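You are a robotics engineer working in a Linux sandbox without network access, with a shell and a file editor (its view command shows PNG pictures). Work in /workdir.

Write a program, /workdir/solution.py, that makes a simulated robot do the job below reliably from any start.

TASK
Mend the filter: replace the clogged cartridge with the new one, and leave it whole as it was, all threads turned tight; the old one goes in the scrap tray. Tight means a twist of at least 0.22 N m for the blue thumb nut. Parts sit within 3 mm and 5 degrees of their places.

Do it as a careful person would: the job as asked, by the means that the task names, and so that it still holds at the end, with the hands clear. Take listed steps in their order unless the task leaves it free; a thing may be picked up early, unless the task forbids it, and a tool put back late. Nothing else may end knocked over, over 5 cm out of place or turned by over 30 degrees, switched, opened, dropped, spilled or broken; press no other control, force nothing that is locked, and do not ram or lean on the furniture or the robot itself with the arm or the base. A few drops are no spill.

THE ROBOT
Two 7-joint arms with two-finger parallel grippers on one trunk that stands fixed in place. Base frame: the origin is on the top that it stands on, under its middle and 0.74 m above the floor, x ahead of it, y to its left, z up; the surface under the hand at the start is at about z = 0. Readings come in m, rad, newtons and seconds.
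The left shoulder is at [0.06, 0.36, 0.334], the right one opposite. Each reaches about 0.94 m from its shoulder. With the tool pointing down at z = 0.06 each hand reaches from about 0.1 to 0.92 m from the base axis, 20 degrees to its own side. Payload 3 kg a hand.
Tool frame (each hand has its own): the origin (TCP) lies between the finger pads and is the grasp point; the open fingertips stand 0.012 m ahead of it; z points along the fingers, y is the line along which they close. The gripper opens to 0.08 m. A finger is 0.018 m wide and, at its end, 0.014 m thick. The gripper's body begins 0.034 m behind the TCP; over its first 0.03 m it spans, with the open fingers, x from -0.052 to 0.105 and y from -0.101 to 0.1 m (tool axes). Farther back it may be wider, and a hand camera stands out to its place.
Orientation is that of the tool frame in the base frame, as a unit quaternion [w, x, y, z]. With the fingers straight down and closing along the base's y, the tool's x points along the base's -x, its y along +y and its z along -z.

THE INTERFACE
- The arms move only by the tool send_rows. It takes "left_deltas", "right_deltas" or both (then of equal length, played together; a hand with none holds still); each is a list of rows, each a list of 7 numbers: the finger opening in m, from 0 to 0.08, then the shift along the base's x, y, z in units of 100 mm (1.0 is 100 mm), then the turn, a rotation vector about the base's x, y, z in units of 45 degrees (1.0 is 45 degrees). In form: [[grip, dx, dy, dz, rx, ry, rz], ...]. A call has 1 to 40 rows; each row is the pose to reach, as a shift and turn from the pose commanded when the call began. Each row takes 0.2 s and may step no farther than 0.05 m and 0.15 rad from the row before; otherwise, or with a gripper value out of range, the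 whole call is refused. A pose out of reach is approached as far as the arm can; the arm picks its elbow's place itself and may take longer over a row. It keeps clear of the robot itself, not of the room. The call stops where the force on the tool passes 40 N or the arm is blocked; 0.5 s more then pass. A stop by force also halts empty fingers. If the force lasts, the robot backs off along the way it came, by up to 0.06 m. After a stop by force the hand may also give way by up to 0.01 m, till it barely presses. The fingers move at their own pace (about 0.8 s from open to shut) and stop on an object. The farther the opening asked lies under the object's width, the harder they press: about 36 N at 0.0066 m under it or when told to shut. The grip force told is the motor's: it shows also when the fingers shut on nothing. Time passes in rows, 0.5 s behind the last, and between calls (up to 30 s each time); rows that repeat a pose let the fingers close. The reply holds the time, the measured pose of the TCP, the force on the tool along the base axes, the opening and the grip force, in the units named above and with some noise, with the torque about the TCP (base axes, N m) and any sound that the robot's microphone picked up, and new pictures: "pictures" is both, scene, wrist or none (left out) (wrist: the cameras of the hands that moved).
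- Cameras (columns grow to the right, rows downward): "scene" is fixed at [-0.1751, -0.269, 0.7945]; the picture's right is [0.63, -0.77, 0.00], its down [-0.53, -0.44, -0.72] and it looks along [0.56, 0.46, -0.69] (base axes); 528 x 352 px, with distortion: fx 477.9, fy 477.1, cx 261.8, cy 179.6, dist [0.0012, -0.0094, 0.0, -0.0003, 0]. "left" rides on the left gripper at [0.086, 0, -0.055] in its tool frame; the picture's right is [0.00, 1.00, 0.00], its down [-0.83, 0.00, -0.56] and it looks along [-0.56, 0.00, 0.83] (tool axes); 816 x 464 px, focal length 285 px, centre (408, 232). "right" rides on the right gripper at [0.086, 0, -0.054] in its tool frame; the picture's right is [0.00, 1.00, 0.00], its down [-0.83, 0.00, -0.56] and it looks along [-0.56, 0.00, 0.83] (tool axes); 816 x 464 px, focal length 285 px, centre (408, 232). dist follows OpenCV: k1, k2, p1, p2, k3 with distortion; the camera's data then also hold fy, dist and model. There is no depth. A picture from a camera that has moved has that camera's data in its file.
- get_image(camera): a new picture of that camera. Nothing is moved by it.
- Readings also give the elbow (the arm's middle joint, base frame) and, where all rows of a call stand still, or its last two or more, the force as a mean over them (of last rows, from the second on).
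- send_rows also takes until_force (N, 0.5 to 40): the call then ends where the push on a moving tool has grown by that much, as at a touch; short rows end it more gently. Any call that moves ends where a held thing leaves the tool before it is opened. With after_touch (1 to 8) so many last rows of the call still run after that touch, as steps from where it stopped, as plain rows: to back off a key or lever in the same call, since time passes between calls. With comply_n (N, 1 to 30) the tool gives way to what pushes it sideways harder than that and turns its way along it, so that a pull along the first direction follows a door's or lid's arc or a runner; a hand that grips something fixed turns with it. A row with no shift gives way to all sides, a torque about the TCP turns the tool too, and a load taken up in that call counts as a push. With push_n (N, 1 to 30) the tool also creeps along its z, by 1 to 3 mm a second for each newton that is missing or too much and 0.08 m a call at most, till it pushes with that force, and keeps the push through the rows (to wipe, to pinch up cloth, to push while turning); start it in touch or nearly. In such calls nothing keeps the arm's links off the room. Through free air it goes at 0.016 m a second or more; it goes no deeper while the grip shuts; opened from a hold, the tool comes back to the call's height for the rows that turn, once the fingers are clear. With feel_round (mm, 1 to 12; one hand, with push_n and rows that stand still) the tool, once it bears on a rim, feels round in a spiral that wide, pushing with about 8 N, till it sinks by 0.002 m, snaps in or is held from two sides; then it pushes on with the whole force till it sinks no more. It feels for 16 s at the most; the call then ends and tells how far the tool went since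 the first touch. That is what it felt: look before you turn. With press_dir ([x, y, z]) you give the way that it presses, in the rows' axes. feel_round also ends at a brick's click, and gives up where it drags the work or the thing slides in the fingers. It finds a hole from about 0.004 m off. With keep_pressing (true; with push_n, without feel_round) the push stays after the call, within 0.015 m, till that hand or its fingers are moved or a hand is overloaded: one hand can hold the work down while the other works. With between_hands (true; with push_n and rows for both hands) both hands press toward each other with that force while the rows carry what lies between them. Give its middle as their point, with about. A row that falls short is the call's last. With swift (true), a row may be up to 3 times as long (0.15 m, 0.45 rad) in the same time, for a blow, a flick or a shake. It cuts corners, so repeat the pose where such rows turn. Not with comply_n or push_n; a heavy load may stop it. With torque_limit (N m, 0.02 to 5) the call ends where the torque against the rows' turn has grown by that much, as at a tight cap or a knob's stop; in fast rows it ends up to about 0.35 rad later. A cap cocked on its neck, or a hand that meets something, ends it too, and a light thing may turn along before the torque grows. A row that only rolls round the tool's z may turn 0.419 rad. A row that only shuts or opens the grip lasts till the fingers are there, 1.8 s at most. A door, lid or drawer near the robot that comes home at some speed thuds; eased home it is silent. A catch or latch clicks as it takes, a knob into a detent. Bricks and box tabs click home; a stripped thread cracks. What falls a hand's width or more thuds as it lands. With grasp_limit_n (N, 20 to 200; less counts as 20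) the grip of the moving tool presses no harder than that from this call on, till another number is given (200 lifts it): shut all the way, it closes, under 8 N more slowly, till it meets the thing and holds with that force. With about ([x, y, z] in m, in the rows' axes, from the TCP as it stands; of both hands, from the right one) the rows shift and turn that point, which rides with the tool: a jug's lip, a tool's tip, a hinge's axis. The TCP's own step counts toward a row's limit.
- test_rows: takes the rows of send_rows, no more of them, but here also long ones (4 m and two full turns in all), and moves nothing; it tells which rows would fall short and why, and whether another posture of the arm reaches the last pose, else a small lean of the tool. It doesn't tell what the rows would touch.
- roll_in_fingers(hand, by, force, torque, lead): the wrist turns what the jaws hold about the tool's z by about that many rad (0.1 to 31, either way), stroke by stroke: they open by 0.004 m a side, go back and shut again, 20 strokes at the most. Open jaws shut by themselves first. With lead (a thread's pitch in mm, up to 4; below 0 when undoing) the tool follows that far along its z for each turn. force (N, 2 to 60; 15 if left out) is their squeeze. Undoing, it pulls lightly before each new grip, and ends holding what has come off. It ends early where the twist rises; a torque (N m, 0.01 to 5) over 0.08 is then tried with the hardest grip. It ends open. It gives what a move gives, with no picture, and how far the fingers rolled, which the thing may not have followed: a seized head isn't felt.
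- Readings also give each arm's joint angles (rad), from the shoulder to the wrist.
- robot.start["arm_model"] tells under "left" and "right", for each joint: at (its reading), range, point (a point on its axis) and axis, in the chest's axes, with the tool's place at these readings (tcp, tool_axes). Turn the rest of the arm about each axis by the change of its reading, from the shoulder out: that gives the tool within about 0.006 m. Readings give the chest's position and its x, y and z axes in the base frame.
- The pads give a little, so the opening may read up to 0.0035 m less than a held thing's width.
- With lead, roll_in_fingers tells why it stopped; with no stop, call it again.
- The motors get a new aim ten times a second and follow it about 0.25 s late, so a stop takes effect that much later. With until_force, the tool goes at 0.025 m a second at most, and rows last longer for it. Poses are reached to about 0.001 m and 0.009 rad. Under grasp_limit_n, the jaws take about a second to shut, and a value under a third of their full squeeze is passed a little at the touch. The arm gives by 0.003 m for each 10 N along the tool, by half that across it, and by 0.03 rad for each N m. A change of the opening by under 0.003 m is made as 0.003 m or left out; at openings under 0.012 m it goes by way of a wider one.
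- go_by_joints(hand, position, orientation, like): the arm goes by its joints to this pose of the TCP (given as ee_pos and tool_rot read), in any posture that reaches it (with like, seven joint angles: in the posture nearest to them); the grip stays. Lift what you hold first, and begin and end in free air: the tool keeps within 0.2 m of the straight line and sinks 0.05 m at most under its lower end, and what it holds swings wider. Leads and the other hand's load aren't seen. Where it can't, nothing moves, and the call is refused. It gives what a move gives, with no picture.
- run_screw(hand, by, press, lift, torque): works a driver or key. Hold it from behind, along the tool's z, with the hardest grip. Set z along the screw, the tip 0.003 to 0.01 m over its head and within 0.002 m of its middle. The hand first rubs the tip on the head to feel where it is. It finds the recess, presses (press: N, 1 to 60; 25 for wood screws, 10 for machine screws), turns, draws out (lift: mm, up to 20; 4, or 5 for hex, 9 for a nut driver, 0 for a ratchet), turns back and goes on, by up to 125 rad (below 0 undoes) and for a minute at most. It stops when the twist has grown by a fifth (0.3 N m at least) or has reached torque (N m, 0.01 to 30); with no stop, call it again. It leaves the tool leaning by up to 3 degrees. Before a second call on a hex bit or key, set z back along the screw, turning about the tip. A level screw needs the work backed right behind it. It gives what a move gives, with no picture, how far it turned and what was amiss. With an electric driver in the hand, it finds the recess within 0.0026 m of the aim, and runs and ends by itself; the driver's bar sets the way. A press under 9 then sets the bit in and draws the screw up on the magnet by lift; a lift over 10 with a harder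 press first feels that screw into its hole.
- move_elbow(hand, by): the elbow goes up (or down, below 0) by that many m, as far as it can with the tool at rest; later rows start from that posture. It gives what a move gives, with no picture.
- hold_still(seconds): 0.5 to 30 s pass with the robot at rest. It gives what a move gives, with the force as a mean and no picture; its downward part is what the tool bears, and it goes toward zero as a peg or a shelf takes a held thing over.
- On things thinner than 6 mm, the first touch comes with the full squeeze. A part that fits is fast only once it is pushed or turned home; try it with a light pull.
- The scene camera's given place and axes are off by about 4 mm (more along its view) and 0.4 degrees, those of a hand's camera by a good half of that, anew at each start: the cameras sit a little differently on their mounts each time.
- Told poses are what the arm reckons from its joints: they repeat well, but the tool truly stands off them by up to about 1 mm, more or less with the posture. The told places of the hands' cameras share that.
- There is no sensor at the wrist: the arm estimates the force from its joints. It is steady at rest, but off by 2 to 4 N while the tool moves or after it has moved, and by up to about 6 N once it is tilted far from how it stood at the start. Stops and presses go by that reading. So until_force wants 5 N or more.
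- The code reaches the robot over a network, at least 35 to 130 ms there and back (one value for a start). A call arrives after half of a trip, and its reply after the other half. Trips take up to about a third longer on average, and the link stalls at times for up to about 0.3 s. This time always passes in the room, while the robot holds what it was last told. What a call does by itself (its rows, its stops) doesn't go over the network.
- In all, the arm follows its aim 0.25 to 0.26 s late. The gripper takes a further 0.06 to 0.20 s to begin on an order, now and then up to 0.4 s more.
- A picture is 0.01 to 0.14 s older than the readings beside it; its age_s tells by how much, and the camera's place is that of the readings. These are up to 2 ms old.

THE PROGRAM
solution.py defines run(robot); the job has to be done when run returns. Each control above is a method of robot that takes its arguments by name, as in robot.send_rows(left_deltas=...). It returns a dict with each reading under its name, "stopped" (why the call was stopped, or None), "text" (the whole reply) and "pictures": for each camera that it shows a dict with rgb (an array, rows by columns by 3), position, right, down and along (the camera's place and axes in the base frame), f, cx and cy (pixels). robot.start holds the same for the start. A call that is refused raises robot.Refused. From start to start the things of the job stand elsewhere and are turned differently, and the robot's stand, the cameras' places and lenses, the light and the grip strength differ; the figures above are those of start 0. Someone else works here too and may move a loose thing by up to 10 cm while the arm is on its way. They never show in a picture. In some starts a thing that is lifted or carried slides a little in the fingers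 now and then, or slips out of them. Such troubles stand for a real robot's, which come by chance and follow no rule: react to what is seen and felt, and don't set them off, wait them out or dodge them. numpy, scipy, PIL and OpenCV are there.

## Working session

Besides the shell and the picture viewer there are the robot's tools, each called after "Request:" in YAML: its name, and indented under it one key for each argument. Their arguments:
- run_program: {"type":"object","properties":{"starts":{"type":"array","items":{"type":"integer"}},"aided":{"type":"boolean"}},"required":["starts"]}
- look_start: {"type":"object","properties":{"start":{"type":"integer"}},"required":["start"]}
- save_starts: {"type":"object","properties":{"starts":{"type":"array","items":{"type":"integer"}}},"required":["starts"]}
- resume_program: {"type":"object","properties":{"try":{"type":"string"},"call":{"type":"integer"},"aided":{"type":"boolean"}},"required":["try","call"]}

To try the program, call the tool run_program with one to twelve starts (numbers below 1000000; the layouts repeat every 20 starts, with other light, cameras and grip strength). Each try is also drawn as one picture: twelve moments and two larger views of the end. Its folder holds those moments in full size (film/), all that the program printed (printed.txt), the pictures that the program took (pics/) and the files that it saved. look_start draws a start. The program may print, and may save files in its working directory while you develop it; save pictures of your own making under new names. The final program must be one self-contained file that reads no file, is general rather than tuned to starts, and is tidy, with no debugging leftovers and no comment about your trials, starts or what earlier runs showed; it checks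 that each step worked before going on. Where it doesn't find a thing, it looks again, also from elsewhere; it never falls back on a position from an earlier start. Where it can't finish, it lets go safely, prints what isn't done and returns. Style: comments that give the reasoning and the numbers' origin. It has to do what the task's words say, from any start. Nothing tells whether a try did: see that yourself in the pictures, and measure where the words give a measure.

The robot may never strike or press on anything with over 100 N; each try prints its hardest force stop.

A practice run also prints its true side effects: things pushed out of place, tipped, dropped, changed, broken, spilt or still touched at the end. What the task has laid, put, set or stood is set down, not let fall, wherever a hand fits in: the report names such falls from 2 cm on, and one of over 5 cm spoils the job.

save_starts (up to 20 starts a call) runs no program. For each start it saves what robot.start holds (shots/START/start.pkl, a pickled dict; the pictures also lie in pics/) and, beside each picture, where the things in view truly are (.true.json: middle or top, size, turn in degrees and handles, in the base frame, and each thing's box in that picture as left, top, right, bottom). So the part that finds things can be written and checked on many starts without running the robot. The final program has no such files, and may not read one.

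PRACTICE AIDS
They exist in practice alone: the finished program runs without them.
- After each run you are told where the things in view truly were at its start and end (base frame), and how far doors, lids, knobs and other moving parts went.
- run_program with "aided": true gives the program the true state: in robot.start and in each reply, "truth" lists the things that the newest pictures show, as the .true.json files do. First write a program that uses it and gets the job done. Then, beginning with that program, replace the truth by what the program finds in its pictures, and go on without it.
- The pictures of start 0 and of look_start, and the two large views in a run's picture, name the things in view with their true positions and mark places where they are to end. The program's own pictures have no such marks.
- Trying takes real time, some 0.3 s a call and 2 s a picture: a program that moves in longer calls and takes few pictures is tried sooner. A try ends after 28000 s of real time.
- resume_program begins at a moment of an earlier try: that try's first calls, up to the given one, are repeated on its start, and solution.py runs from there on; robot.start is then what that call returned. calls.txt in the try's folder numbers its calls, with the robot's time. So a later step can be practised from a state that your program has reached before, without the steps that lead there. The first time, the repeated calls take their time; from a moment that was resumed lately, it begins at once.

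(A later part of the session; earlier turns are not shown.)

```bash
cd /workdir && cat dev/p2.py
```

```text
# ---------------------------------------------------------------- the hand's shape and reach
SHOULDERS = {'left': np.array([.06, .36, .334]), 'right': np.array([.06, -.36, .334])}
SENSE = {'left': -1, 'right': 1}
OPEN, SHUT = .08, .004
DOWN = np.diag([-1., 1., -1.])         # the tool's axes with the fingers straight down
WRIST_STOPS = (-3.648, 2.077)          # the last joint's range, from the arm model
WRIST_FREE = WRIST_STOPS + np.array([.5, -.5])
YAWS = np.radians(np.arange(-180, 180, 15))


class Setback(Exception):
    """A step didn't work out. The job takes stock and goes on from what it finds."""


class Blocked(Setback):
    """The arm met something, or a pose was out of its reach."""


class Lost(Exception):
    """A part can't be found or gripped, so the job can't go on."""


def wrap(angle):
    return (angle + np.pi) % (2 * np.pi) - np.pi


def bearing(point, side='right'):
    out = point[..., :2] - SHOULDERS[side][:2]
    return np.arctan2(out[..., 1], out[..., 0])


def wrist_angle(tcp, yaw, side):
    """The last joint's angle, give or take 0.5 rad. The left arm's joints count the other way round."""
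    middle = np.mean(WRIST_STOPS)
    return middle + wrap(SENSE[side] * (bearing(tcp, side) - yaw) - middle)


def within_arm(point, nearest, farthest, side='right'):
    """The place, at such a distance from the shoulder as seen from above, that is nearest to a point."""
    shoulder = SHOULDERS[side][:2]
    return shoulder + unit(point[:2] - shoulder) * np.clip(np.hypot(*(point[:2] - shoulder)), nearest, farthest)


def tool_axes(yaw, tilt=0., sway=0.):
    """Fingers down, tilted about their closing line (camera side up), swayed across it, then turned."""
    yaw, tilt, sway = np.broadcast_arrays(yaw, tilt, sway)
    lean = Rotation.from_rotvec(np.stack([sway, tilt, 0 * yaw], -1))
    return (Rotation.from_rotvec(yaw[..., None] * UP) * lean).as_matrix() @ DOWN


def tool_angles(axes):
    """The inverse of tool_axes: (yaw, tilt, sway)."""
    whole = Rotation.from_matrix(axes @ DOWN)
    yaw = wrap(2 * np.arctan2(*whole.as_quat().T[2:]))
    sway, tilt, _ = (Rotation.from_rotvec(-yaw[..., None] * UP) * whole).as_rotvec().T
    return np.array([yaw, tilt, sway])


def in_base(hold, tcp, axes):
    """A pose that is given in the tool frame, in the base frame."""
    return np.concatenate([tcp + hold[..., :3] @ axes.T, hold[..., 3:] @ axes.T], -1)


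def in_tool(pose, tcp, axes):
    return np.r_[(pose[:3] - tcp) @ axes, pose[3:] @ axes]


def hand_boxes(opening):
    """The finger pads, the fingers, the gripper's body and the camera, as corners (low, high) in the tool frame."""
    half = opening / 2
    return np.array([[(-.009, -half - .016, -.012), (.009, half + .016, .012)],
                     [(-.012, -half - .032, -.034), (.012, half + .032, -.012)],
                     [(-.052, -.101, -.26), (.052, .101, -.034)],
                     [(.052, -.03, -.26), (.105, .03, -.034)]])


def hand_corners(opening):
    return np.vstack([grid(*box.T) for box in hand_boxes(opening)])


def wrist_place(tcp, axes, side, aside=0.):
    """The wrist lies 0.207 m behind the TCP and 0.088 m off the tool's axis (arm model).
    aside goes from there along its hinge, to the side on which the forearm holds it."""
    along, back = axes[..., 2], SHOULDERS[side] - tcp
    inward = unit(back - np.sum(back * along, -1, keepdims=True) * along)
    return tcp - .207 * along + .088 * inward + aside * SENSE[side] * np.cross(along, inward)


def reachable(tcp, axes, side):
    """Whether the arm can hold these poses, and lift the hand from there to above the rod."""
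    out = np.array([wrist_place(tcp + lift * UP, axes, side) for lift in (0, .08, .16)]) - SHOULDERS[side]
    span, ahead, along = np.linalg.norm(out, axis=-1), unit(out * [1, 1, 0]), axes[..., 2]
    # With the elbow up, the upper arm (0.327 m) and the forearm (0.393 m, cranked by 0.21 rad) give its dip.
    dip = np.arccos(np.clip((span ** 2 + .393 ** 2 - .327 ** 2) / (2 * span * .393), -1, 1))
    dip += .21 - np.arcsin(out[..., 2] / span)
    bend = -np.sin(dip) * np.sum(along * ahead, -1) - np.cos(dip) * along[..., 2]
    aside = np.sum(along * np.cross(UP, ahead), -1)
    angle = wrist_angle(tcp, tool_angles(axes)[0], side) - SENSE[side] * np.arctan2(aside, np.maximum(bend, .05))
    # The elbow's stops leave the wrist 0.235 to 0.69 m from the shoulder. To bend the wrist
    # backward, or to turn it to its stop, the arm would swing its elbow wide.
    return np.all((span > .235) & (span < .692) & (bend > -.15) & (angle > WRIST_FREE[0]) & (angle < WRIST_FREE[1]), 0)


class Arm:
    """One arm: its latest readings, and the pose that it was last sent to (aim, aim_axes)."""

    def __init__(self, robot, side):
        self.robot, self.side, self.grip = robot, side, OPEN
        self.read(robot.start)
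        self.aim, self.aim_axes = self.tcp, self.axes

    def read(self, reply):
        def value(name):
            return np.array(reply[f'{self.side}_{name}'], float)

        self.tcp = value('ee_pos')
        self.axes = Rotation.from_quat(np.roll(value('tool_rot'), -1)).as_matrix()
        self.force, self.torque, self.elbow = value('contact_force'), value('torque'), value('elbow')
        self.opening, self.wrist = float(value('gripper_width')), value('joint angles')[6]

    def send(self, shifts, turns, **options):
        """Send rows. Returns whether they ended at a touch or twist that the options watch for."""
        rows = np.column_stack([np.full(len(shifts), self.grip), np.divide(shifts, .1), np.divide(turns, np.pi / 4)])
        try:
            reply = self.robot.send_rows(**{f'{self.side}_deltas': rows.tolist()}, pictures='none', **options)
        except self.robot.Refused as why:
            raise Blocked(why)
        self.read(reply)
        stop = reply['stopped'] or ''
        if 'asked' in stop and 'until_force' in options and np.abs(turns).max() < .02:
            way = unit(shifts[-1])    # after a touch the aim stays on the rows' line
            self.aim = self.aim + way * ((self.tcp - self.aim) @ way)
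        elif stop or 'push_n' in options:
            self.aim, self.aim_axes = self.tcp, self.axes
        else:
            self.aim = self.aim + shifts[-1]
            self.aim_axes = Rotation.from_rotvec(turns[-1]).as_matrix() @ self.aim_axes
        astray = Rotation.from_matrix(self.axes @ self.aim_axes.T).magnitude()
        if np.linalg.norm(self.tcp - self.aim) > .008 or astray > .06:
            self.aim, self.aim_axes = self.tcp, self.axes
            raise Blocked('the arm fell short')
        if 'left the tool' in stop or self.grip == 0 and self.is_empty():
            raise Setback('the fingers are empty')
        if stop and not options:
            raise Blocked(stop)
        return bool(stop)

    def is_empty(self):
        return self.opening < .02    # the narrowest part is 0.033 m wide

    def move(self, tcp, axes=None, step=.035, rest=0, **options):
        """Go straight to a pose, by step a row. Returns whether a touch ended the move."""
        start, angles = self.aim, tool_angles(self.aim_axes)
        change = np.zeros(3) if axes is None else wrap(tool_angles(axes) - angles)
        if abs(change[0]) > .3:    # turn the long way round where the short way meets the wrist's stop
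            sense, swing = SENSE[self.side], wrap(bearing(tcp, self.side) - bearing(start, self.side))
            wrist = self.wrist + sense * (swing - change[0])
            change[0] += sense * 2 * np.pi * np.round((wrist - np.mean(WRIST_STOPS)) / (2 * np.pi))
        count = int(np.ceil(max(np.linalg.norm(tcp - start) / step, np.linalg.norm(change) / .12, 1)))
        shares = np.minimum(np.arange(1, count + rest + 1) / count, 1)
        rows = 40 if np.linalg.norm(change) < 2.8 else 23    # a call's turn stays under half a turn
        for part in np.array_split(shares[:, None], -(-len(shares) // rows)):
            turns = Rotation.from_matrix(tool_axes(*(angles + change * part).T) @ self.aim_axes.T).as_rotvec()
            if self.send(start + (tcp - start) * part - self.aim, turns, **options):
                return True
        return False

    def go(self, tcp, axes=None, **options):
        """A move through free air, which has to arrive."""
        if self.move(tcp, axes, **options):
            raise Blocked('the hand met something on its way')

    def rise(self, height, **options):
        self.go(np.r_[self.aim[:2], height], **options)

    def lower(self, tcp):
        """Go down among the things. Watching the force keeps the speed under 0.025 m/s."""
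        self.go(tcp, step=.005, until_force=10)

    def lower_exactly(self, tcp):
        """Friction in the joints leaves the tool up to 1 mm off its aim. Make up for that on the
        last 8 mm, while still going down, since a joint that turns back sticks anew."""
        axes = self.aim_axes
        self.lower(tcp + .008 * UP)
        for height in (.004, 0):
            self.aim = np.r_[(self.aim[:2] + 2 * self.tcp[:2]) / 3, self.aim[2]]
            self.aim_axes = Rotation.from_matrix([self.aim_axes, self.axes]).mean().as_matrix()
            self.go(tcp + height * UP, axes, step=.002, until_force=10)

    def roll(self, angle, rise=0., pace=.41, **options):
        """Turn the upright tool about its own axis, anticlockwise as seen from above."""
        count = int(np.ceil(abs(angle) / pace)) or 1
        shares = np.arange(1, count + 1)[:, None] / count
        return self.send(shares * rise * UP, shares * -angle * self.aim_axes[:, 2], **options)

    def tuck_elbow(self):
        """Long turns of the wrist leave the elbow hanging out sideways, toward the wall. Raise it again."""
        aside = (self.elbow - SHOULDERS[self.side]) @ plan_axes(bearing(self.tcp, self.side))[1]
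        if abs(aside) > .08:
            with suppress(self.robot.Refused):
                self.read(self.robot.move_elbow(hand=self.side, by=.3))

    def jaws(self, opening):
        self.grip = min(opening, OPEN)
        self.send(np.zeros((1, 3)), np.zeros((1, 3)))


# ---------------------------------------------------------------- what stands where
class Bench:
    """What has been seen: the board, tray and head as (x, y, yaw), and the parts' poses."""

    def __init__(self):
        self.board = self.tray = self.head = None
        self.stack = [OLD, PLATE, DOME, NUT]    # the parts on the rod, from the lowest up
        self.poses = {}                         # has no entry for a part that is held or missing
        self.spoilt = []                        # plans that the arm could not carry out

    def move_head(self, place):
        self.head = place
        for part in self.stack:
            self.poses.setdefault(part, standing(part, place, part.seat))[:2] = place[:2]

    def take(self, part):
        """Strike a part off. Returns where it was."""
        self.stack = [other for other in self.stack if other is not part]
        return self.poses.pop(part)

    def without(self, part):
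        """The bench as it will be once that part is lifted."""
        other = copy(self)
        other.poses = dict(self.poses)
        other.take(part)
        return other

    def loose_parts(self):
        return [part for part in self.poses if part not in self.stack]

    def rightmost(self):
        """The least y for the right TCP. A wall stands 0.75 m from the board's middle, and the elbow needs room."""
        return max(-.37, self.board[1] - .5)

    def farthest(self, y, z):
        """The x of the back wall, or of the leaflet, which leans toward it behind the board's right half."""
        return self.board[0] + np.where(y < self.board[1] + .04, np.minimum(.17 + .7 * z, .36), .36)

    def level(self, xy):
        """The height of what a thing would rest on at these places."""
        inside = [within(xy, *area) for area in
                  ((self.head, BASE_HALF), (self.tray, TRAY_HALF), (self.board, BOARD_HALF))]
        return np.select(inside, [BASE_TOP, TRAY_FLOOR, BOARD_TOP], 0.)

    def resting(self, part, pose):
        """The nearest pose in which a part stands on an end or lies on its side."""
        if abs(unit(pose[3:])[2]) > .6:
            return np.r_[pose[:2], self.level(pose) + part.height / 2, np.sign(pose[5]) * UP]
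        return np.r_[pose[:2], self.level(pose) + part.radius, unit(pose[3:] * [1, 1, 0])]

    def head_shapes(self):
        """The head's base plate, pipes, cup and rod, each as the points of a convex shape."""
        pipes = [rectangle_outline(self.head, (.012, .075), height, 8)[0] for height in (.03, .055)]
        return [rectangle_outline(self.head, BASE_HALF, BASE_TOP, 12)[0], np.vstack(pipes),
                post(self.head, *CUP[1]), post(self.head, ROD_RADIUS, ROD_TOP)]

    def obstacles(self, without=(), at_rod=False):
        """Points on all that the hand has to miss. At the rod, a part's grip depth keeps it off that."""
        at_rod = at_rod or any(part in self.stack for part in without)
        shapes = self.head_shapes()[:3 if at_rod else 4]
        shapes += [hull(part, pose) for part, pose in self.poses.items()
                   if part not in without and not (at_rod and part in self.stack)]
        # The robot keeps its hands about 0.12 m from the axes of the arms' pedestals.
        shapes += [post(shoulder, .125, .06) + .07 * UP for shoulder in SHOULDERS.values()]
        return np.vstack(shapes + [rectangle_outline(self.tray, TRAY_HALF, TRAY_RIM, 12)[0]])

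    def room(self, tcp, axes, opening, obstacles, side='right'):
        """The hand's least clearance at each of these poses; below 0 where it can't be."""
        corners = tcp[:, None] + hand_corners(opening) @ axes.swapaxes(1, 2)
        x, y, z = np.moveaxis(corners, 2, 0)
        wrist = wrist_place(tcp, axes, side)
        above = z - self.level(corners)
        limits = [
            (self.farthest(y.reshape(-1, 4, 8).min(2).repeat(8, 1), z) - x).min(1),    # box by box
            y.min(1) - self.rightmost() + .15 * SENSE[side],    # the left hand stays off the waiting right one
            2 * above[:, 8:].min(1),
            # The wrist's housing is 0.075 m in radius. The robot keeps its middle 0.1 m from
            # the trunk's axis and 0.21 m from the other shoulder.
            wrist[:, 2] - .1,
            self.farthest(*(wrist[:, 1:] - .075).T) - wrist[:, 0] - .075,
            np.hypot(*wrist[:, :2].T) - .13,
            np.hypot(*(wrist - SHOULDERS[side] * [1, -1, 1])[:, :2].T) - .215]
        room = np.min(limits, 0)
        room[(above.min(1) < .0005) | ~reachable(tcp, axes, side)] = -1
        for plan in self.spoilt:    # within 0.03 m and 22 degrees, a pose would fare no better
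            room[(np.linalg.norm(tcp - plan.tcp, axis=1) < .03) & (np.sum(axes * plan.axes, (1, 2)) > 2.85)] = -1
        for rows in np.array_split(np.flatnonzero(room > 0), 1 + len(room) // 200):
            local = (obstacles - tcp[rows, None]) @ axes[rows]
            gaps = [np.linalg.norm(local - np.clip(local, *box), axis=2) for box in hand_boxes(opening)]
            for aside, radius in ((0, .075), (.075, .068)):    # the wrist's housing and the forearm's end
                middle = wrist_place(tcp[rows], axes[rows], side, aside)
                gaps.append(np.linalg.norm(obstacles - middle[:, None], axis=2) - radius)
            room[rows] = np.minimum(room[rows], np.min(gaps, (0, 2), initial=1))
        return room

    def in_tray(self, part):
        if part not in self.poses or self.tray is None:
            return False
        points = hull(part, self.poses[part])
        return within(points, self.tray, TRAY_HALF, -.002).all() and points[:, 2].min() < TRAY_FLOOR + .008


def post(xy, radius, height):
    """Points on an upright cylinder that stands on the table."""
    return hull(NUT._replace(radius=radius, height=height), np.r_[xy[:2], height / 2, UP])


# ---------------------------------------------------------------- planning
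# A hold is a part's pose in the tool frame. The fingers always close across the part's axis.
Plan = namedtuple('Plan', 'tcp axes')
TILTS = np.radians(np.arange(-90, 91, 7.5))
MOST_TILT = np.radians(64)    # beyond that the wrist comes down on the table
LEAST_ROOM = .003             # the pictures and the arm are each good to about 1 mm
AMPLE_ROOM = .025
UPRIGHT, LYING, UPTURNED = range(3)


def gape(part):
    """The opening with which the fingers go round a part."""
    return min(OPEN, 2 * part.radius + .022)


def slack(part):
    """The opening with which they let go of it: they are centred on it then, so less will do."""
    return 2 * part.radius + .012


def upright_tilt(hold):
    """The tool's tilt at which a held part stands upright."""
    return np.arctan2(hold[3], -hold[5])


def fits_over_rod(hold):
    """Whether a part that is held so can go on the rod, with the head in the camera's view."""
    return np.radians(-20) < upright_tilt(hold) < np.radians(48)


def grip_offset(part):
    """How far from its middle a part that lies is held: 0.012 m from its end, as if it stood."""
    return max(0, part.height / 2 - .012)


def grip_depth(part, tilt):
    """The part's depth, or less where the rod's tip would come within 1.5 mm of the gripper's body."""
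    proud = ROD_TOP - part.seat - part.height
    return np.minimum(part.depth, (.0325 - ROD_RADIUS * np.abs(np.sin(tilt))) / np.maximum(np.cos(tilt), .1) - proud)


def lowest(points, axes):
    """The height over the TCP of the lowest of some points that ride with the tool."""
    return (axes[..., 2, :] @ points.T).min(-1)


def grasps(bench, part, obstacles):
    """All the grips of a part for which the hand has room, best first, as (plan, hold)."""
    pose, options = bench.poses[part], []
    spin, lean = grid(YAWS, TILTS).T
    for axis in (pose[3:], -pose[3:]):
        stands = axis[2] > .9
        across = unit(np.cross(axis, [1., 0, 0] if abs(axis[2]) > .9 else UP))
        axes = np.column_stack([np.cross(across, axis), across, axis]) @ tool_axes(spin, lean)
        along = part.height / 2 - grip_depth(part, lean) if stands else grip_offset(part) + 0 * lean
        usable = axes[:, 2, 2] < -np.cos(MOST_TILT)
        tcp, axes = (pose[:3] + along[:, None] * axis)[usable], axes[usable]
        # Tilted fingers reach lower: grip that much higher, by 5 mm at the most.
        tips = tcp[:, 2] + lowest(hand_corners(gape(part))[:8], axes)
        tcp[:, 2] += np.clip(hull(part, pose)[:, 2].min() + .0015 - tips, 0, .005)
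        room = bench.room(tcp, axes, gape(part), obstacles)
        yaw, tilt, sway = tool_angles(axes)
        awkward = .002 * np.abs(yaw) + .02 * np.sqrt(np.hypot(tilt - part.tilt * stands, 2 * sway))
        seen = np.r_[pose[:3], pose[3:] if part in ONE_WAY else axis]
        options += [(min(room[i], AMPLE_ROOM) - awkward[i], Plan(tcp[i], axes[i]), in_tool(seen, tcp[i], axes[i]))
                    for i in np.flatnonzero(room > LEAST_ROOM)]
    return [option[1:] for option in sorted(options, key=lambda option: -option[0])]


def placement(bench, part, hold, stance=UPRIGHT, into_tray=False, keep_clear=(), side='right'):
    """The best plan for setting a held part down in that stance, or None."""
    tilt = min(wrap(upright_tilt(hold) + np.array([-1, 1]) * stance * np.pi / 2), key=abs)
    if not is_long(part) and stance == UPRIGHT and tilt < np.radians(95):
        tilt = min(tilt, np.pi / 4)    # a flat part that is let go on its edge, at a slant, tips over flat
    if abs(tilt) > MOST_TILT:
        return None
    area, half, level = (bench.tray, TRAY_HALF, TRAY_FLOOR) if into_tray else (bench.board, BOARD_HALF, BOARD_TOP)
    extent, obstacles = part.radius + .014, bench.obstacles()    # a finger has to fit beside it
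    u, v, yaw = grid(*(np.arange(-(n := (h - extent) // .012), n + 1) * .012 for h in half), YAWS + area[2]).T
    spots, axes = area[:2] + np.column_stack([u, v]) @ np.array(plan_axes(area[2]))[:, :2], tool_axes(yaw, tilt)
    spine = spots + np.array([-1, 0, 1])[:, None, None] * grip_offset(part) * (axes @ hold[3:])[:, :2]
    gaps = KDTree(np.vstack([obstacles, *keep_clear])[:, :2]).query(spine)[0].min(0) - extent
    free = (gaps > 0) & np.all(within(spine, area, half, extent - .001) & (bench.level(spine) == level), 0)
    if not free.any():
        return None
    spots, gaps, yaw, axes = spots[free], gaps[free], yaw[free], axes[free]
    foot = np.minimum(lowest(hull(part, hold), axes), lowest(hand_corners(OPEN)[:8], axes) - .001)
    tcp = np.column_stack([spots - (axes @ hold[:3])[:, :2], level - foot])
    room = bench.room(tcp, axes, slack(part), obstacles, side)
    if side == 'left':    # the right hand has to fetch it from there
        room = np.minimum(room, bench.room(tcp, axes, gape(part), obstacles))
    if stance == LYING and not into_tray:    # it is laid down so that it can be stood up next
        top = axes @ hold[3:]
        grip = tcp + axes @ hold[:3] + top * grip_offset(part)
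        leaning = tool_axes(np.arctan2(top[:, 1], top[:, 0]), np.pi / 4)
        room = np.minimum(room, bench.room(grip + .003 * UP, leaning, gape(part), obstacles))
    home = bench.tray if into_tray else bench.head
    score = np.minimum(np.minimum(room, gaps), AMPLE_ROOM) - .002 * np.abs(yaw) - .03 * np.hypot(*(spots - home[:2]).T)
    score -= .1 * np.maximum(spots[:, 0] - bench.board[0] - .06, 0)    # rather not next to the leaflet
    best = np.argmax(np.where(room > LEAST_ROOM, score, -1))
    return Plan(tcp[best], axes[best]) if room[best] > LEAST_ROOM else None


def footprint(plan):
    """Points that cover the hand's body at a pose."""
    return plan.tcp + grid(np.linspace(-.052, .105, 7), np.linspace(-.1, .1, 9), [-.034]) @ plan.axes.T


def drag_plan(bench, part):
    """How to draw a low part along, under the finger tips, to where most grips of it have room.
    Returns the plan at which the tips meet its top and the shift from there, or None."""
    pose, trial = bench.poses[part], bench.without(part)
    if is_long(part) == (abs(pose[5]) > .6):    # it would tip over
        return None
    # A part that lies would roll out from under the tips in any way but lengthwise.
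    ways = unit(pose[3:] * [[1, 1, 0], [-1, -1, 0]]) if is_long(part) else plan_axes(YAWS[::2])[0]
    low, long = sorted([part.radius, part.height / 2])
    others, level = trial.obstacles(), bench.level(hull(part, pose, .8)).max()
    yaw, tilt = grid(YAWS, TILTS[np.abs(TILTS) < MOST_TILT]).T
    axes = tool_axes(yaw, tilt)
    edge = axes[..., 2] * .012 - axes[..., 0] * .009 * np.sign(tilt)[:, None]    # the tips' lower edge
    best, most = None, len(grasps(bench, part, others))
    for way in ways:
        along, across = np.array([way, np.cross(UP, way)]) @ (others - pose[:3]).T
        in_the_way = (along > 0) & (np.abs(across) < part.radius - .003) & (others[:, 2] > level + .003)
        tcp = pose[:3] + low * UP + long / 2 * way - edge    # drawn from ahead of its middle, it trails
        room = bench.room(tcp, axes, SHUT, others)
        for shift in np.arange(.015, along[in_the_way].min(initial=.3) - long, .015)[:, None] * way:
            room = np.minimum(room, bench.room(tcp + shift, axes, SHUT, others))
            if room.max() < LEAST_ROOM or bench.level(pose[:3] + shift) > level:
                break
            trial.poses[part] = bench.resting(part, pose + np.r_[shift, 0, 0, 0])
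            if (count := len(grasps(trial, part, others))) > 1.2 * most:    # worth the longer way
                i = np.argmax(np.minimum(room, AMPLE_ROOM) - .002 * np.abs(yaw) - .01 * np.abs(tilt))
                best, most = (Plan(tcp[i], axes[i]), shift), count
    return best
```

```bash
cd /workdir && sed -n 1,420p dev/p3.py
```

```text
# ---------------------------------------------------------------- looking
SEEN = .33    # fit quality: a thing that is there scores 0.45 or more, chance 0.25 or less


def end_shift(part, pose, other):
    """How far a part's ends lie from where they were."""
    swing = (unit(pose[3:]) - unit(other[3:])) * part.height / 2
    return max(np.linalg.norm(pose[:3] - other[:3] + side * swing) for side in (-1, 1))


def fit_at_rest(part, views, pose):
    """Fit a part that rests within a few mm of pose. Returns its pose and the fit's quality."""
    swing = .03 if abs(pose[5]) < .999 else 1e-4
    found, quality = refine(views, part_model(part), pose, (.003, .003, .001, swing, swing, swing))
    return np.r_[found[:2], pose[2], unit(found[3:])], quality


def track(part, view, pose, least=SEEN):
    """The exact pose of a part that is still where it was, else None."""
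    found, quality = fit_at_rest(part, [view], pose)
    return found if quality > least and end_shift(part, found, pose) < .006 else None


def right_way_up(part, views, pose):
    """A standing part's outline is much the same either way up. What tells is its last mark, the
    dome's hole or the nut's collar: that scores over 0.5 where it is, and under 0.1 where it isn't."""
    if part not in ONE_WAY or abs(pose[5]) < .9:
        return pose

    def mark(pose, eye, count):
        return [column[-(count // 3):] for column in part_model(part)(pose, eye, count)]

    axis = pose[3:] * np.sign(pose[5]) * part.marks[-1][2]
    mark_up, mark_down = (fit_at_rest(part, views, np.r_[pose[:3], way * axis])[0] for way in (1, -1))
    return mark_up if refine(views, mark, mark_up, [.001] * 3 + [.01] * 3, (2, 1.5))[1] > .25 else mark_down


def slipped(hold, axes, slip):
    """A hold after a slip between the pads: (down, aside, across the pads, swing about their line)."""
    across = np.array([0., 1., 0.])
    down = unit(-axes[2] * (1 - across))
    swing = Rotation.from_rotvec(slip[..., 3:] * across)
    shift = slip[..., :3] @ np.array([down, np.cross(down, across), across])
    return np.concatenate([swing.apply(hold[:3]) + shift, swing.apply(hold[3:])], -1)


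class Eyes:
    """Finds the things with the right hand's camera and keeps the bench up to date."""

    def __init__(self, hand, bench):
        self.hand, self.arm, self.bench = hand, hand.arm, bench
        self.mount = np.zeros(6)

    def look(self):
        reply = self.arm.robot.get_image(camera=self.arm.side)
        opening = self.arm.opening + (.005 if self.hand.part else 0)    # the pads give round a held part
        return View(reply['pictures'][self.arm.side], self.arm.tcp, opening, self.mount)

    def look_at(self, point, height=.21, yaw=0.):
        """Look down on a point, from as near above it as the upright hand gets clear of the walls."""
        tcp = np.r_[within_arm(point, .32, .72), height]
        tcp[:2] = min(tcp[0], self.bench.board[0] + .17), max(tcp[1], self.bench.rightmost())
        off = point[:2] - tcp[:2]
        if np.hypot(*off) > .05:    # the camera looks 34 degrees ahead: turn it toward the point
            yaw = np.arctan2(off[1], off[0])
        wrist = np.clip(wrist_angle(tcp, yaw, 'right'), *WRIST_FREE)
        try:
            self.hand.travel(Plan(tcp, tool_axes(bearing(tcp) - wrist)))
        except Blocked as why:
            print(f'Looking from where the hand got to: {why}.')
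        return self.look()

    def lookouts(self, first=None):
        """Pictures from above a likely place, then of the whole board from three sides."""
        if first is not None:
            yield self.look_at(first, .26)
        along = plan_axes(self.bench.board[2])[1][:2]
        for turn in (-.8, .8, 2.2):
            for offset in (-.1, .1, -.25, .28):
                point = within_arm(self.bench.board[:2] + offset * along, .32, .72)
                yield self.look_at(point, .32, bearing(point) + turn)

    def flat_guesses(self, step):
        """Places on the board and up to 0.13 m round it, short of the leaflet with its pictures of the parts."""
        xy = grid(np.arange(.08, self.bench.board[0] + .2, step), np.arange(-.55, .75, step))
        return xy[within(xy, self.bench.board, BOARD_HALF, -.13)]

    def survey(self):
        """Find the board and the whole filter on it, and calibrate the camera on the filter."""
        guesses = grid(np.arange(.2, .55, .01), np.arange(-.3, .45, .01), np.arange(-.35, .36, .035))
        for y in (.09, -.05, .25):
            self.arm.go(np.array([.3, y, .33]), tool_axes(0.), rest=1)
            view = self.look()
            board, quality = best_fit([view], board_model, scan(view, board_model, guesses, 4, 8), (.01, .01, .03))
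            if quality > SEEN:
                break
        else:
            raise Setback('the board is not to be seen')
        self.bench.board = board
        self.find_head(view)
        self.calibrate()
        view.remount(self.mount)
        self.bench.board = refine([view], board_model, board, (.003, .003, .01))[0]
        self.find_tray(view)

    def calibrate(self):
        """The camera sits up to some mm off its told place. Pictures of one thing from opposite
        sides and two heights show by how much, since the error turns with the hand."""
        head, model = self.bench.head, self.head_as_seen()
        views = [self.look_at(head, height, bearing(head) + turn)
                 for height, turn in ((.3, -1.5), (.3, 1.6), (.205, 1.6), (.205, .05), (.205, -1.5))]
        found, _ = refine(views, model, np.r_[head, np.zeros(6)], [.005, .005, .03] + [.003] * 3 + [.005] * 3,
                          (14, 11, 9, 7, 5, 4, 3, 2, 1.5, 1.5), free_mount=True)
        if min(refine([view], model, found[:3], [1e-5] * 3, [1.5])[1] for view in views) < SEEN:
            raise Setback('the pictures of the filter disagree')
        self.mount = found[3:]
        self.bench.move_head(found[:3])

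    def find_flat(self, name, model, last, view, yaws, tint=None):
        """Find the head or the tray: where it was last, else anywhere, else from elsewhere."""
        for view in chain([view], self.lookouts(last)):
            if last is not None:
                place, quality = refine([view], model, last, (.003, .003, .03))
                if quality > SEEN:
                    return place
            xy = self.flat_guesses(.007)
            guesses = np.vstack([np.column_stack([xy, np.full(len(xy), yaw)]) for yaw in yaws])
            place, quality = best_fit([view], model, scan(view, model, guesses, 2.2, 6), (.005, .005, .1))
            if quality > SEEN and (tint is None or view.tint(model(place, view.eye, 8)[0]) > tint):
                return place
        raise Setback(f'the {name} is not to be seen')

    def head_as_seen(self):
        stack = self.bench.stack
        return head_model(*stack[2:] or stack)    # the dome blurs what is in it

    def find_head(self, view):
        yaws = np.radians(np.arange(-90, 90, 7.5))
        self.bench.move_head(self.find_flat('filter', self.head_as_seen(), self.bench.head, view, yaws))

    def find_tray(self, view):
        yaws = np.radians(np.arange(-45, 45, 7.5))
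        self.bench.tray = self.find_flat('tray', tray_model, self.bench.tray, view, yaws, tint=.6)    # it is red

    def on_rod(self, part, view):
        """The pose of a part that sits on the rod at any height, or None."""
        model, head = part_model(part), self.bench.head
        guesses = np.array([standing(part, head, foot) for foot in np.arange(part.seat - .002, ROD_TOP, .001)])
        pose, quality = best_fit([view], model, scan(view, model, guesses, 2, 3),
                                 (.0005, .0005, .003, .003, .003, 1e-4))
        low, high = part.tint
        if quality > SEEN and low < view.tint(hull(part, pose, .8)) < high:
            return np.r_[pose[:3], UP]
        return None

    def hide_others(self, view, part, nearer_than=np.inf):
        shapes = self.bench.head_shapes() + [hull(p, pose) for p, pose in self.bench.poses.items() if p is not part]
        for points in shapes:
            if np.linalg.norm(points - view.eye, axis=1).min() < nearer_than:
                view.hide(points)

    def candidates(self, part, view):
        """Poses, best first, at which a part may stand, lie or lean in this picture."""
        self.hide_others(view, part)
        bench, model, fits = self.bench, part_model(part), []
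        round_about = plan_axes(np.radians(np.arange(0, 360, 9)))[0]
        # Each family of guesses: its places, the middle's height over the level there, and its axes.
        families = [(self.flat_guesses(.0035), part.height / 2, [UP, -UP] if part in ONE_WAY else [UP]),
                    (xy := self.flat_guesses(.005), part.radius, round_about[:20])]
        if is_long(part):    # it may also lie across the tray's corner, or lean on the tray or the head
            on_tray, on_head = within(xy, bench.tray, TRAY_HALF, -.03), within(xy, bench.head, BASE_HALF, -.03)
            families.append((xy[on_tray], TRAY_RIM - TRAY_FLOOR + part.radius, round_about[:20]))
            for cos, sin, _ in plan_axes(np.radians([18, 40]))[0]:
                families.append((xy[on_tray | on_head], cos * part.radius + sin * part.height / 2,
                                 cos * round_about + sin * UP))
        for xy, height, axes in families:
            middles = np.column_stack([xy, bench.level(xy) + height])
            middles = middles[view.free[view.cells(view.pixels(middles))] > 0]
            middles = middles[np.linalg.norm(middles - view.eye, axis=1) < .48]    # farther off it is too small
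            if len(middles):
                guesses = np.vstack([np.hstack([middles, np.tile(axis, (len(middles), 1))]) for axis in axes])
                fits += [refine([view], model, guess, (.004, .004, .003, .1, .1, .1))
                         for guess in scan(view, model, guesses, 1.8, 10, .015)]
        low, high = part.tint
        return [pose for pose, quality in sorted(fits, key=lambda fit: -fit[1])
                if quality > SEEN - .05 and low < view.tint(hull(part, pose, .8)) < high]

    def confirm(self, part, guess):
        """Take a closer look at a candidate from two sides. Returns its pose, or None."""
        views = [self.look_at(guess, yaw=bearing(guess) + turn) for turn in (-.8, .9)]
        for view in views:
            self.hide_others(view, part, np.linalg.norm(guess[:3] - view.eye) - part.radius)
        fits = []
        for way in (1, -1) if part in ONE_WAY else (np.copysign(1, guess[5]),):
            pose, quality = refine(views, part_model(part), np.r_[guess[:3], way * unit(guess[3:])],
                                   (.005, .005, .004, .1, .1, .1), (9, 7, 5, 3, 2, 1.5))
            # A part seldom leans on something, and such a fit has more freedom: it has to be clearly better.
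            fits += [(np.r_[pose[:3], unit(pose[3:])], quality - .12),
                     fit_at_rest(part, views, self.bench.resting(part, pose))]
        pose, quality = max(fits, key=lambda fit: fit[1])
        return right_way_up(part, views, pose) if quality > SEEN else None

    def search(self, part, last):
        """Look for a part that isn't where it was: first on the rod, then all over the bench."""
        bench = self.bench
        if last is not None and np.hypot(*(last[:2] - bench.head[:2])) < .06:
            pose = self.on_rod(part, self.look_at(bench.head))
            if pose is not None:
                bench.poses[part] = pose
                bench.stack.append(part)
                return
        rejected = []
        for view in self.lookouts(last):
            fresh = [guess for guess in self.candidates(part, view)
                     if sum(end_shift(part, guess, other) < .015 for other in rejected) < 2]
            for guess in fresh[:3]:
                pose = self.confirm(part, guess)
                if pose is not None:
                    bench.poses[part] = pose
                    return
                rejected.append(guess)

    def check_hold(self):
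        """See how the held part really sits in the fingers, for it may have slid. Returns the picture."""
        view, part, hold = self.look(), self.hand.part, self.hand.hold

        def model(slip, eye, count):
            return part_model(part)(in_base(slipped(hold, view.tool, slip), view.tcp, view.tool), eye, count)

        # From so near, one picture hardly tells a shift aside from a slide down. A part mostly stays
        # put or slides straight down, so the freer a fit is, the better it has to be.
        slides = grid(np.arange(0, .021, .002), [0], [0], [0])
        swings = grid(np.arange(-.004, .021, .002), np.arange(-.008, .009, .002), [0], np.arange(-.6, .61, .05))
        trials = ((slides[:1], (.0005, .0004, .0003, .005), 0),
                  (slides, (.002, .0004, .0003, .005), .05),
                  (scan(view, model, swings, 3, 3), (.003, .003, .0003, .05), .17))
        fits = [(best_fit([view], model, guesses, spread), handicap) for guesses, spread, handicap in trials]
        (slip, quality), _ = max(fits, key=lambda fit: fit[0][1] - fit[1])
        if quality > SEEN - .05:
            self.hand.hold = slipped(hold, view.tool, slip)
        if part is not DOME:    # the camera sees through that
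            view.hide(hull(part, self.hand.pose()))
        return view


# ---------------------------------------------------------------- handling
class Hand:
    """One hand, the part that it holds, where it gripped that, and the plan that it set out for last."""

    def __init__(self, robot, side):
        self.arm = Arm(robot, side)
        self.part = self.hold = self.origin = self.plan = None

    def pose(self):
        return in_base(self.hold, self.arm.tcp, self.arm.axes)

    def foot_height(self):
        return self.pose()[2] - self.part.height / 2

    def clear_height(self, axes):
        """The TCP's height at which the hand and its load pass 0.015 m over the rod."""
        points = hand_corners(OPEN)
        if self.part:
            points = np.vstack([points, hull(self.part, self.hold)])
        return ROD_TOP + .015 - lowest(points, axes)

    def rise_clear(self, *axes):
        """Go straight up to where the hand is clear, as it is turned now and with these axes."""
        arm = self.arm
        height = max(self.clear_height(turned) for turned in (arm.aim_axes, *axes))
        if arm.aim[2] < height - .005:
            arm.rise(height, step=.02)
            if abs(arm.tcp[2] - height) > .0015:    # a press leaves the aim off by as much as the arm gave
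                arm.aim = arm.tcp
        return height

    def travel(self, plan):
        """Go up, and across to above the plan's place."""
        arm, legs = self.arm, [plan]
        yaws, tilts, sways = np.transpose([tool_angles(arm.aim_axes), tool_angles(plan.axes)])
        if np.hypot(tilts, sways).max() > .3 and abs(yaws[1] - yaws[0]) > .8:
            # A tilted hand would sweep a wide circle: turn it upright, half way and well within reach.
            middle = within_arm((arm.aim + plan.tcp) / 2, .4, .62, arm.side)
            legs = [Plan(middle, tool_axes(yaw)) for yaw in yaws] + legs
        height = self.rise_clear(*(leg.axes for leg in legs))
        arm.tuck_elbow()
        self.plan = plan
        if not self.part:
            arm.grip = OPEN
        for leg in legs:
            arm.go(np.r_[leg.tcp[:2], max(height, plan.tcp[2])], leg.axes, rest=int(leg is plan))

    def grip(self, part, hold):
        """Shut the fingers, which centre the part between them and square it."""
        self.arm.jaws(0.)
        if abs(self.arm.opening - 2 * part.radius + .002) > .0045:    # the pads give by up to 3.5 mm
            raise Setback(f'the fingers did not close round the {part.name}')
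        self.part, self.hold = part, np.r_[hold[:3] * [1, 0, 1], unit(hold[3:] * [1, 0, 1])]
        self.origin = Plan(self.arm.tcp, self.arm.axes)

    def carrying(self, foot, yaw):
        """The plan that holds the part upright with its foot there, with the tool at that yaw."""
        axes = tool_axes(yaw, upright_tilt(self.hold))
        return Plan(foot + self.part.height / 2 * UP - axes @ self.hold[:3], axes)

    def touch_down(self, plan):
        """Lower the part till it bears. One that has slid in the fingers does so up to 0.016 m early."""
        arm = self.arm
        touched = (arm.move(plan.tcp + .012 * UP, step=.005, until_force=8)
                   or arm.move(plan.tcp - .008 * UP, step=.002, until_force=6))
        if not touched or arm.tcp[2] > plan.tcp[2] + .016:
            raise Blocked(f'the {self.part.name} did not come to rest where it should')

    def let_go(self):
        """Open the fingers round the part. Returns its pose."""
        part, pose = self.part, self.pose()
        self.part = self.hold = None
        self.arm.jaws(slack(part))
        return pose

    def note_loss(self):
        """If the fingers have lost their part, return it with the pose that it should have."""
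        if not self.part or not self.arm.is_empty():
            return {}
        lost = {self.part: self.pose()}
        self.part = self.hold = None
        return lost


# ---------------------------------------------------------------- the job
WHOLE = [NEW, PLATE, DOME, NUT]
THREAD_START = .163            # the nut's foot, where it lies loose on the rod's thread
STROKE = np.radians(300)       # of the wrist's 328 degrees
STROKE_RISE = .00104           # an M8 thread's pitch of 1.25 mm, over one stroke
TIGHT = .45                    # N m: twice what is asked, as the reading is rough; the head turns at 0.7
MOST_STEPS = 80                # the job takes 15 steps, and a setback about 4 more
MOST_BLOCKS = 8                # an arm that is blocked again and again had better stop
MOST_DRAGS = 6                 # and so had one whose part stays wedged
PARKED = np.array([.36, .68, .32])    # the left hand waits beside the board
MEETING = np.array([.38, 0, .33])     # the hands meet where both arms reach well


class Job:
    def __init__(self, robot):
        self.bench, self.hand, self.helper = Bench(), Hand(robot, 'right'), Hand(robot, 'left')
        self.arm, self.eyes = self.hand.arm, Eyes(self.hand, self.bench)
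        self.sound = 0                # how many parts of WHOLE have been seen to sit right
        self.missing = {NEW: None}    # parts to look for, each with the place where it was last
        self.doubt = False            # whether things may have moved since they were seen
        self.drags = 0

    # ------------------------------------------------------------ the order of the work
    def run(self):
        blocks = 0
        for _ in range(MOST_STEPS):
            try:
                if self.step():
                    return True
            except Setback as why:
                print(f'Setback: {why}.')
                self.doubt = True
                if isinstance(why, Blocked):
                    self.bench.spoilt += [hand.plan for hand in (self.hand, self.helper) if hand.plan]
                    blocks += 1
                    if blocks == MOST_BLOCKS:
                        break
        return False

    def step(self):
        """Do the one thing that the state of the work calls for. Returns True when all is done."""
        bench, stack = self.bench, self.bench.stack
        if bench.tray is None:
            self.arm.rise(.32)    # out from under the shelf
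            self.park_helper()
            self.eyes.survey()
        elif self.doubt:
            self.take_stock()
        elif self.missing:
            self.find_missing()
        elif stack == WHOLE[:self.sound + 1] and len(stack) > self.sound and self.finish(stack[-1]):
            self.sound += 1
        elif len(stack) > self.sound:
            self.take_off(stack[-1])
        elif not bench.in_tray(OLD):
            self.scrap()
        elif self.sound < len(WHOLE):
            self.put_on(WHOLE[self.sound])
        else:
            self.eyes.find_tray(self.eyes.look_at(bench.tray, .26))
            self.look_over(OLD)
            return bench.in_tray(OLD)
        return False

    def park_helper(self):
        """The left hand goes round its own pedestal to where it waits."""
        arm = self.helper.arm
        if np.linalg.norm(arm.tcp - PARKED) > .02:
            arm.rise(PARKED[2])
            for point in (np.array([.44, .36, PARKED[2]]), PARKED):
                arm.go(point, DOWN)

    def take_stock(self):
        """After a setback: free the hands, then see again where everything is."""
        bench = self.bench
        for hand in (self.hand, self.helper):
            self.missing.update(hand.note_loss())
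            if hand.arm.grip == 0 and not hand.part:
                hand.arm.jaws(hand.arm.opening + .012)
        if self.helper.part:
            self.helper_sets_down()
        self.park_helper()
        if self.hand.part:
            self.set_down()
        self.eyes.find_head(self.eyes.look_at(bench.head, .26))
        self.eyes.find_tray(self.eyes.look_at(bench.tray, .26))
        for part in bench.loose_parts():
            self.look_over(part)
        self.doubt = False
```

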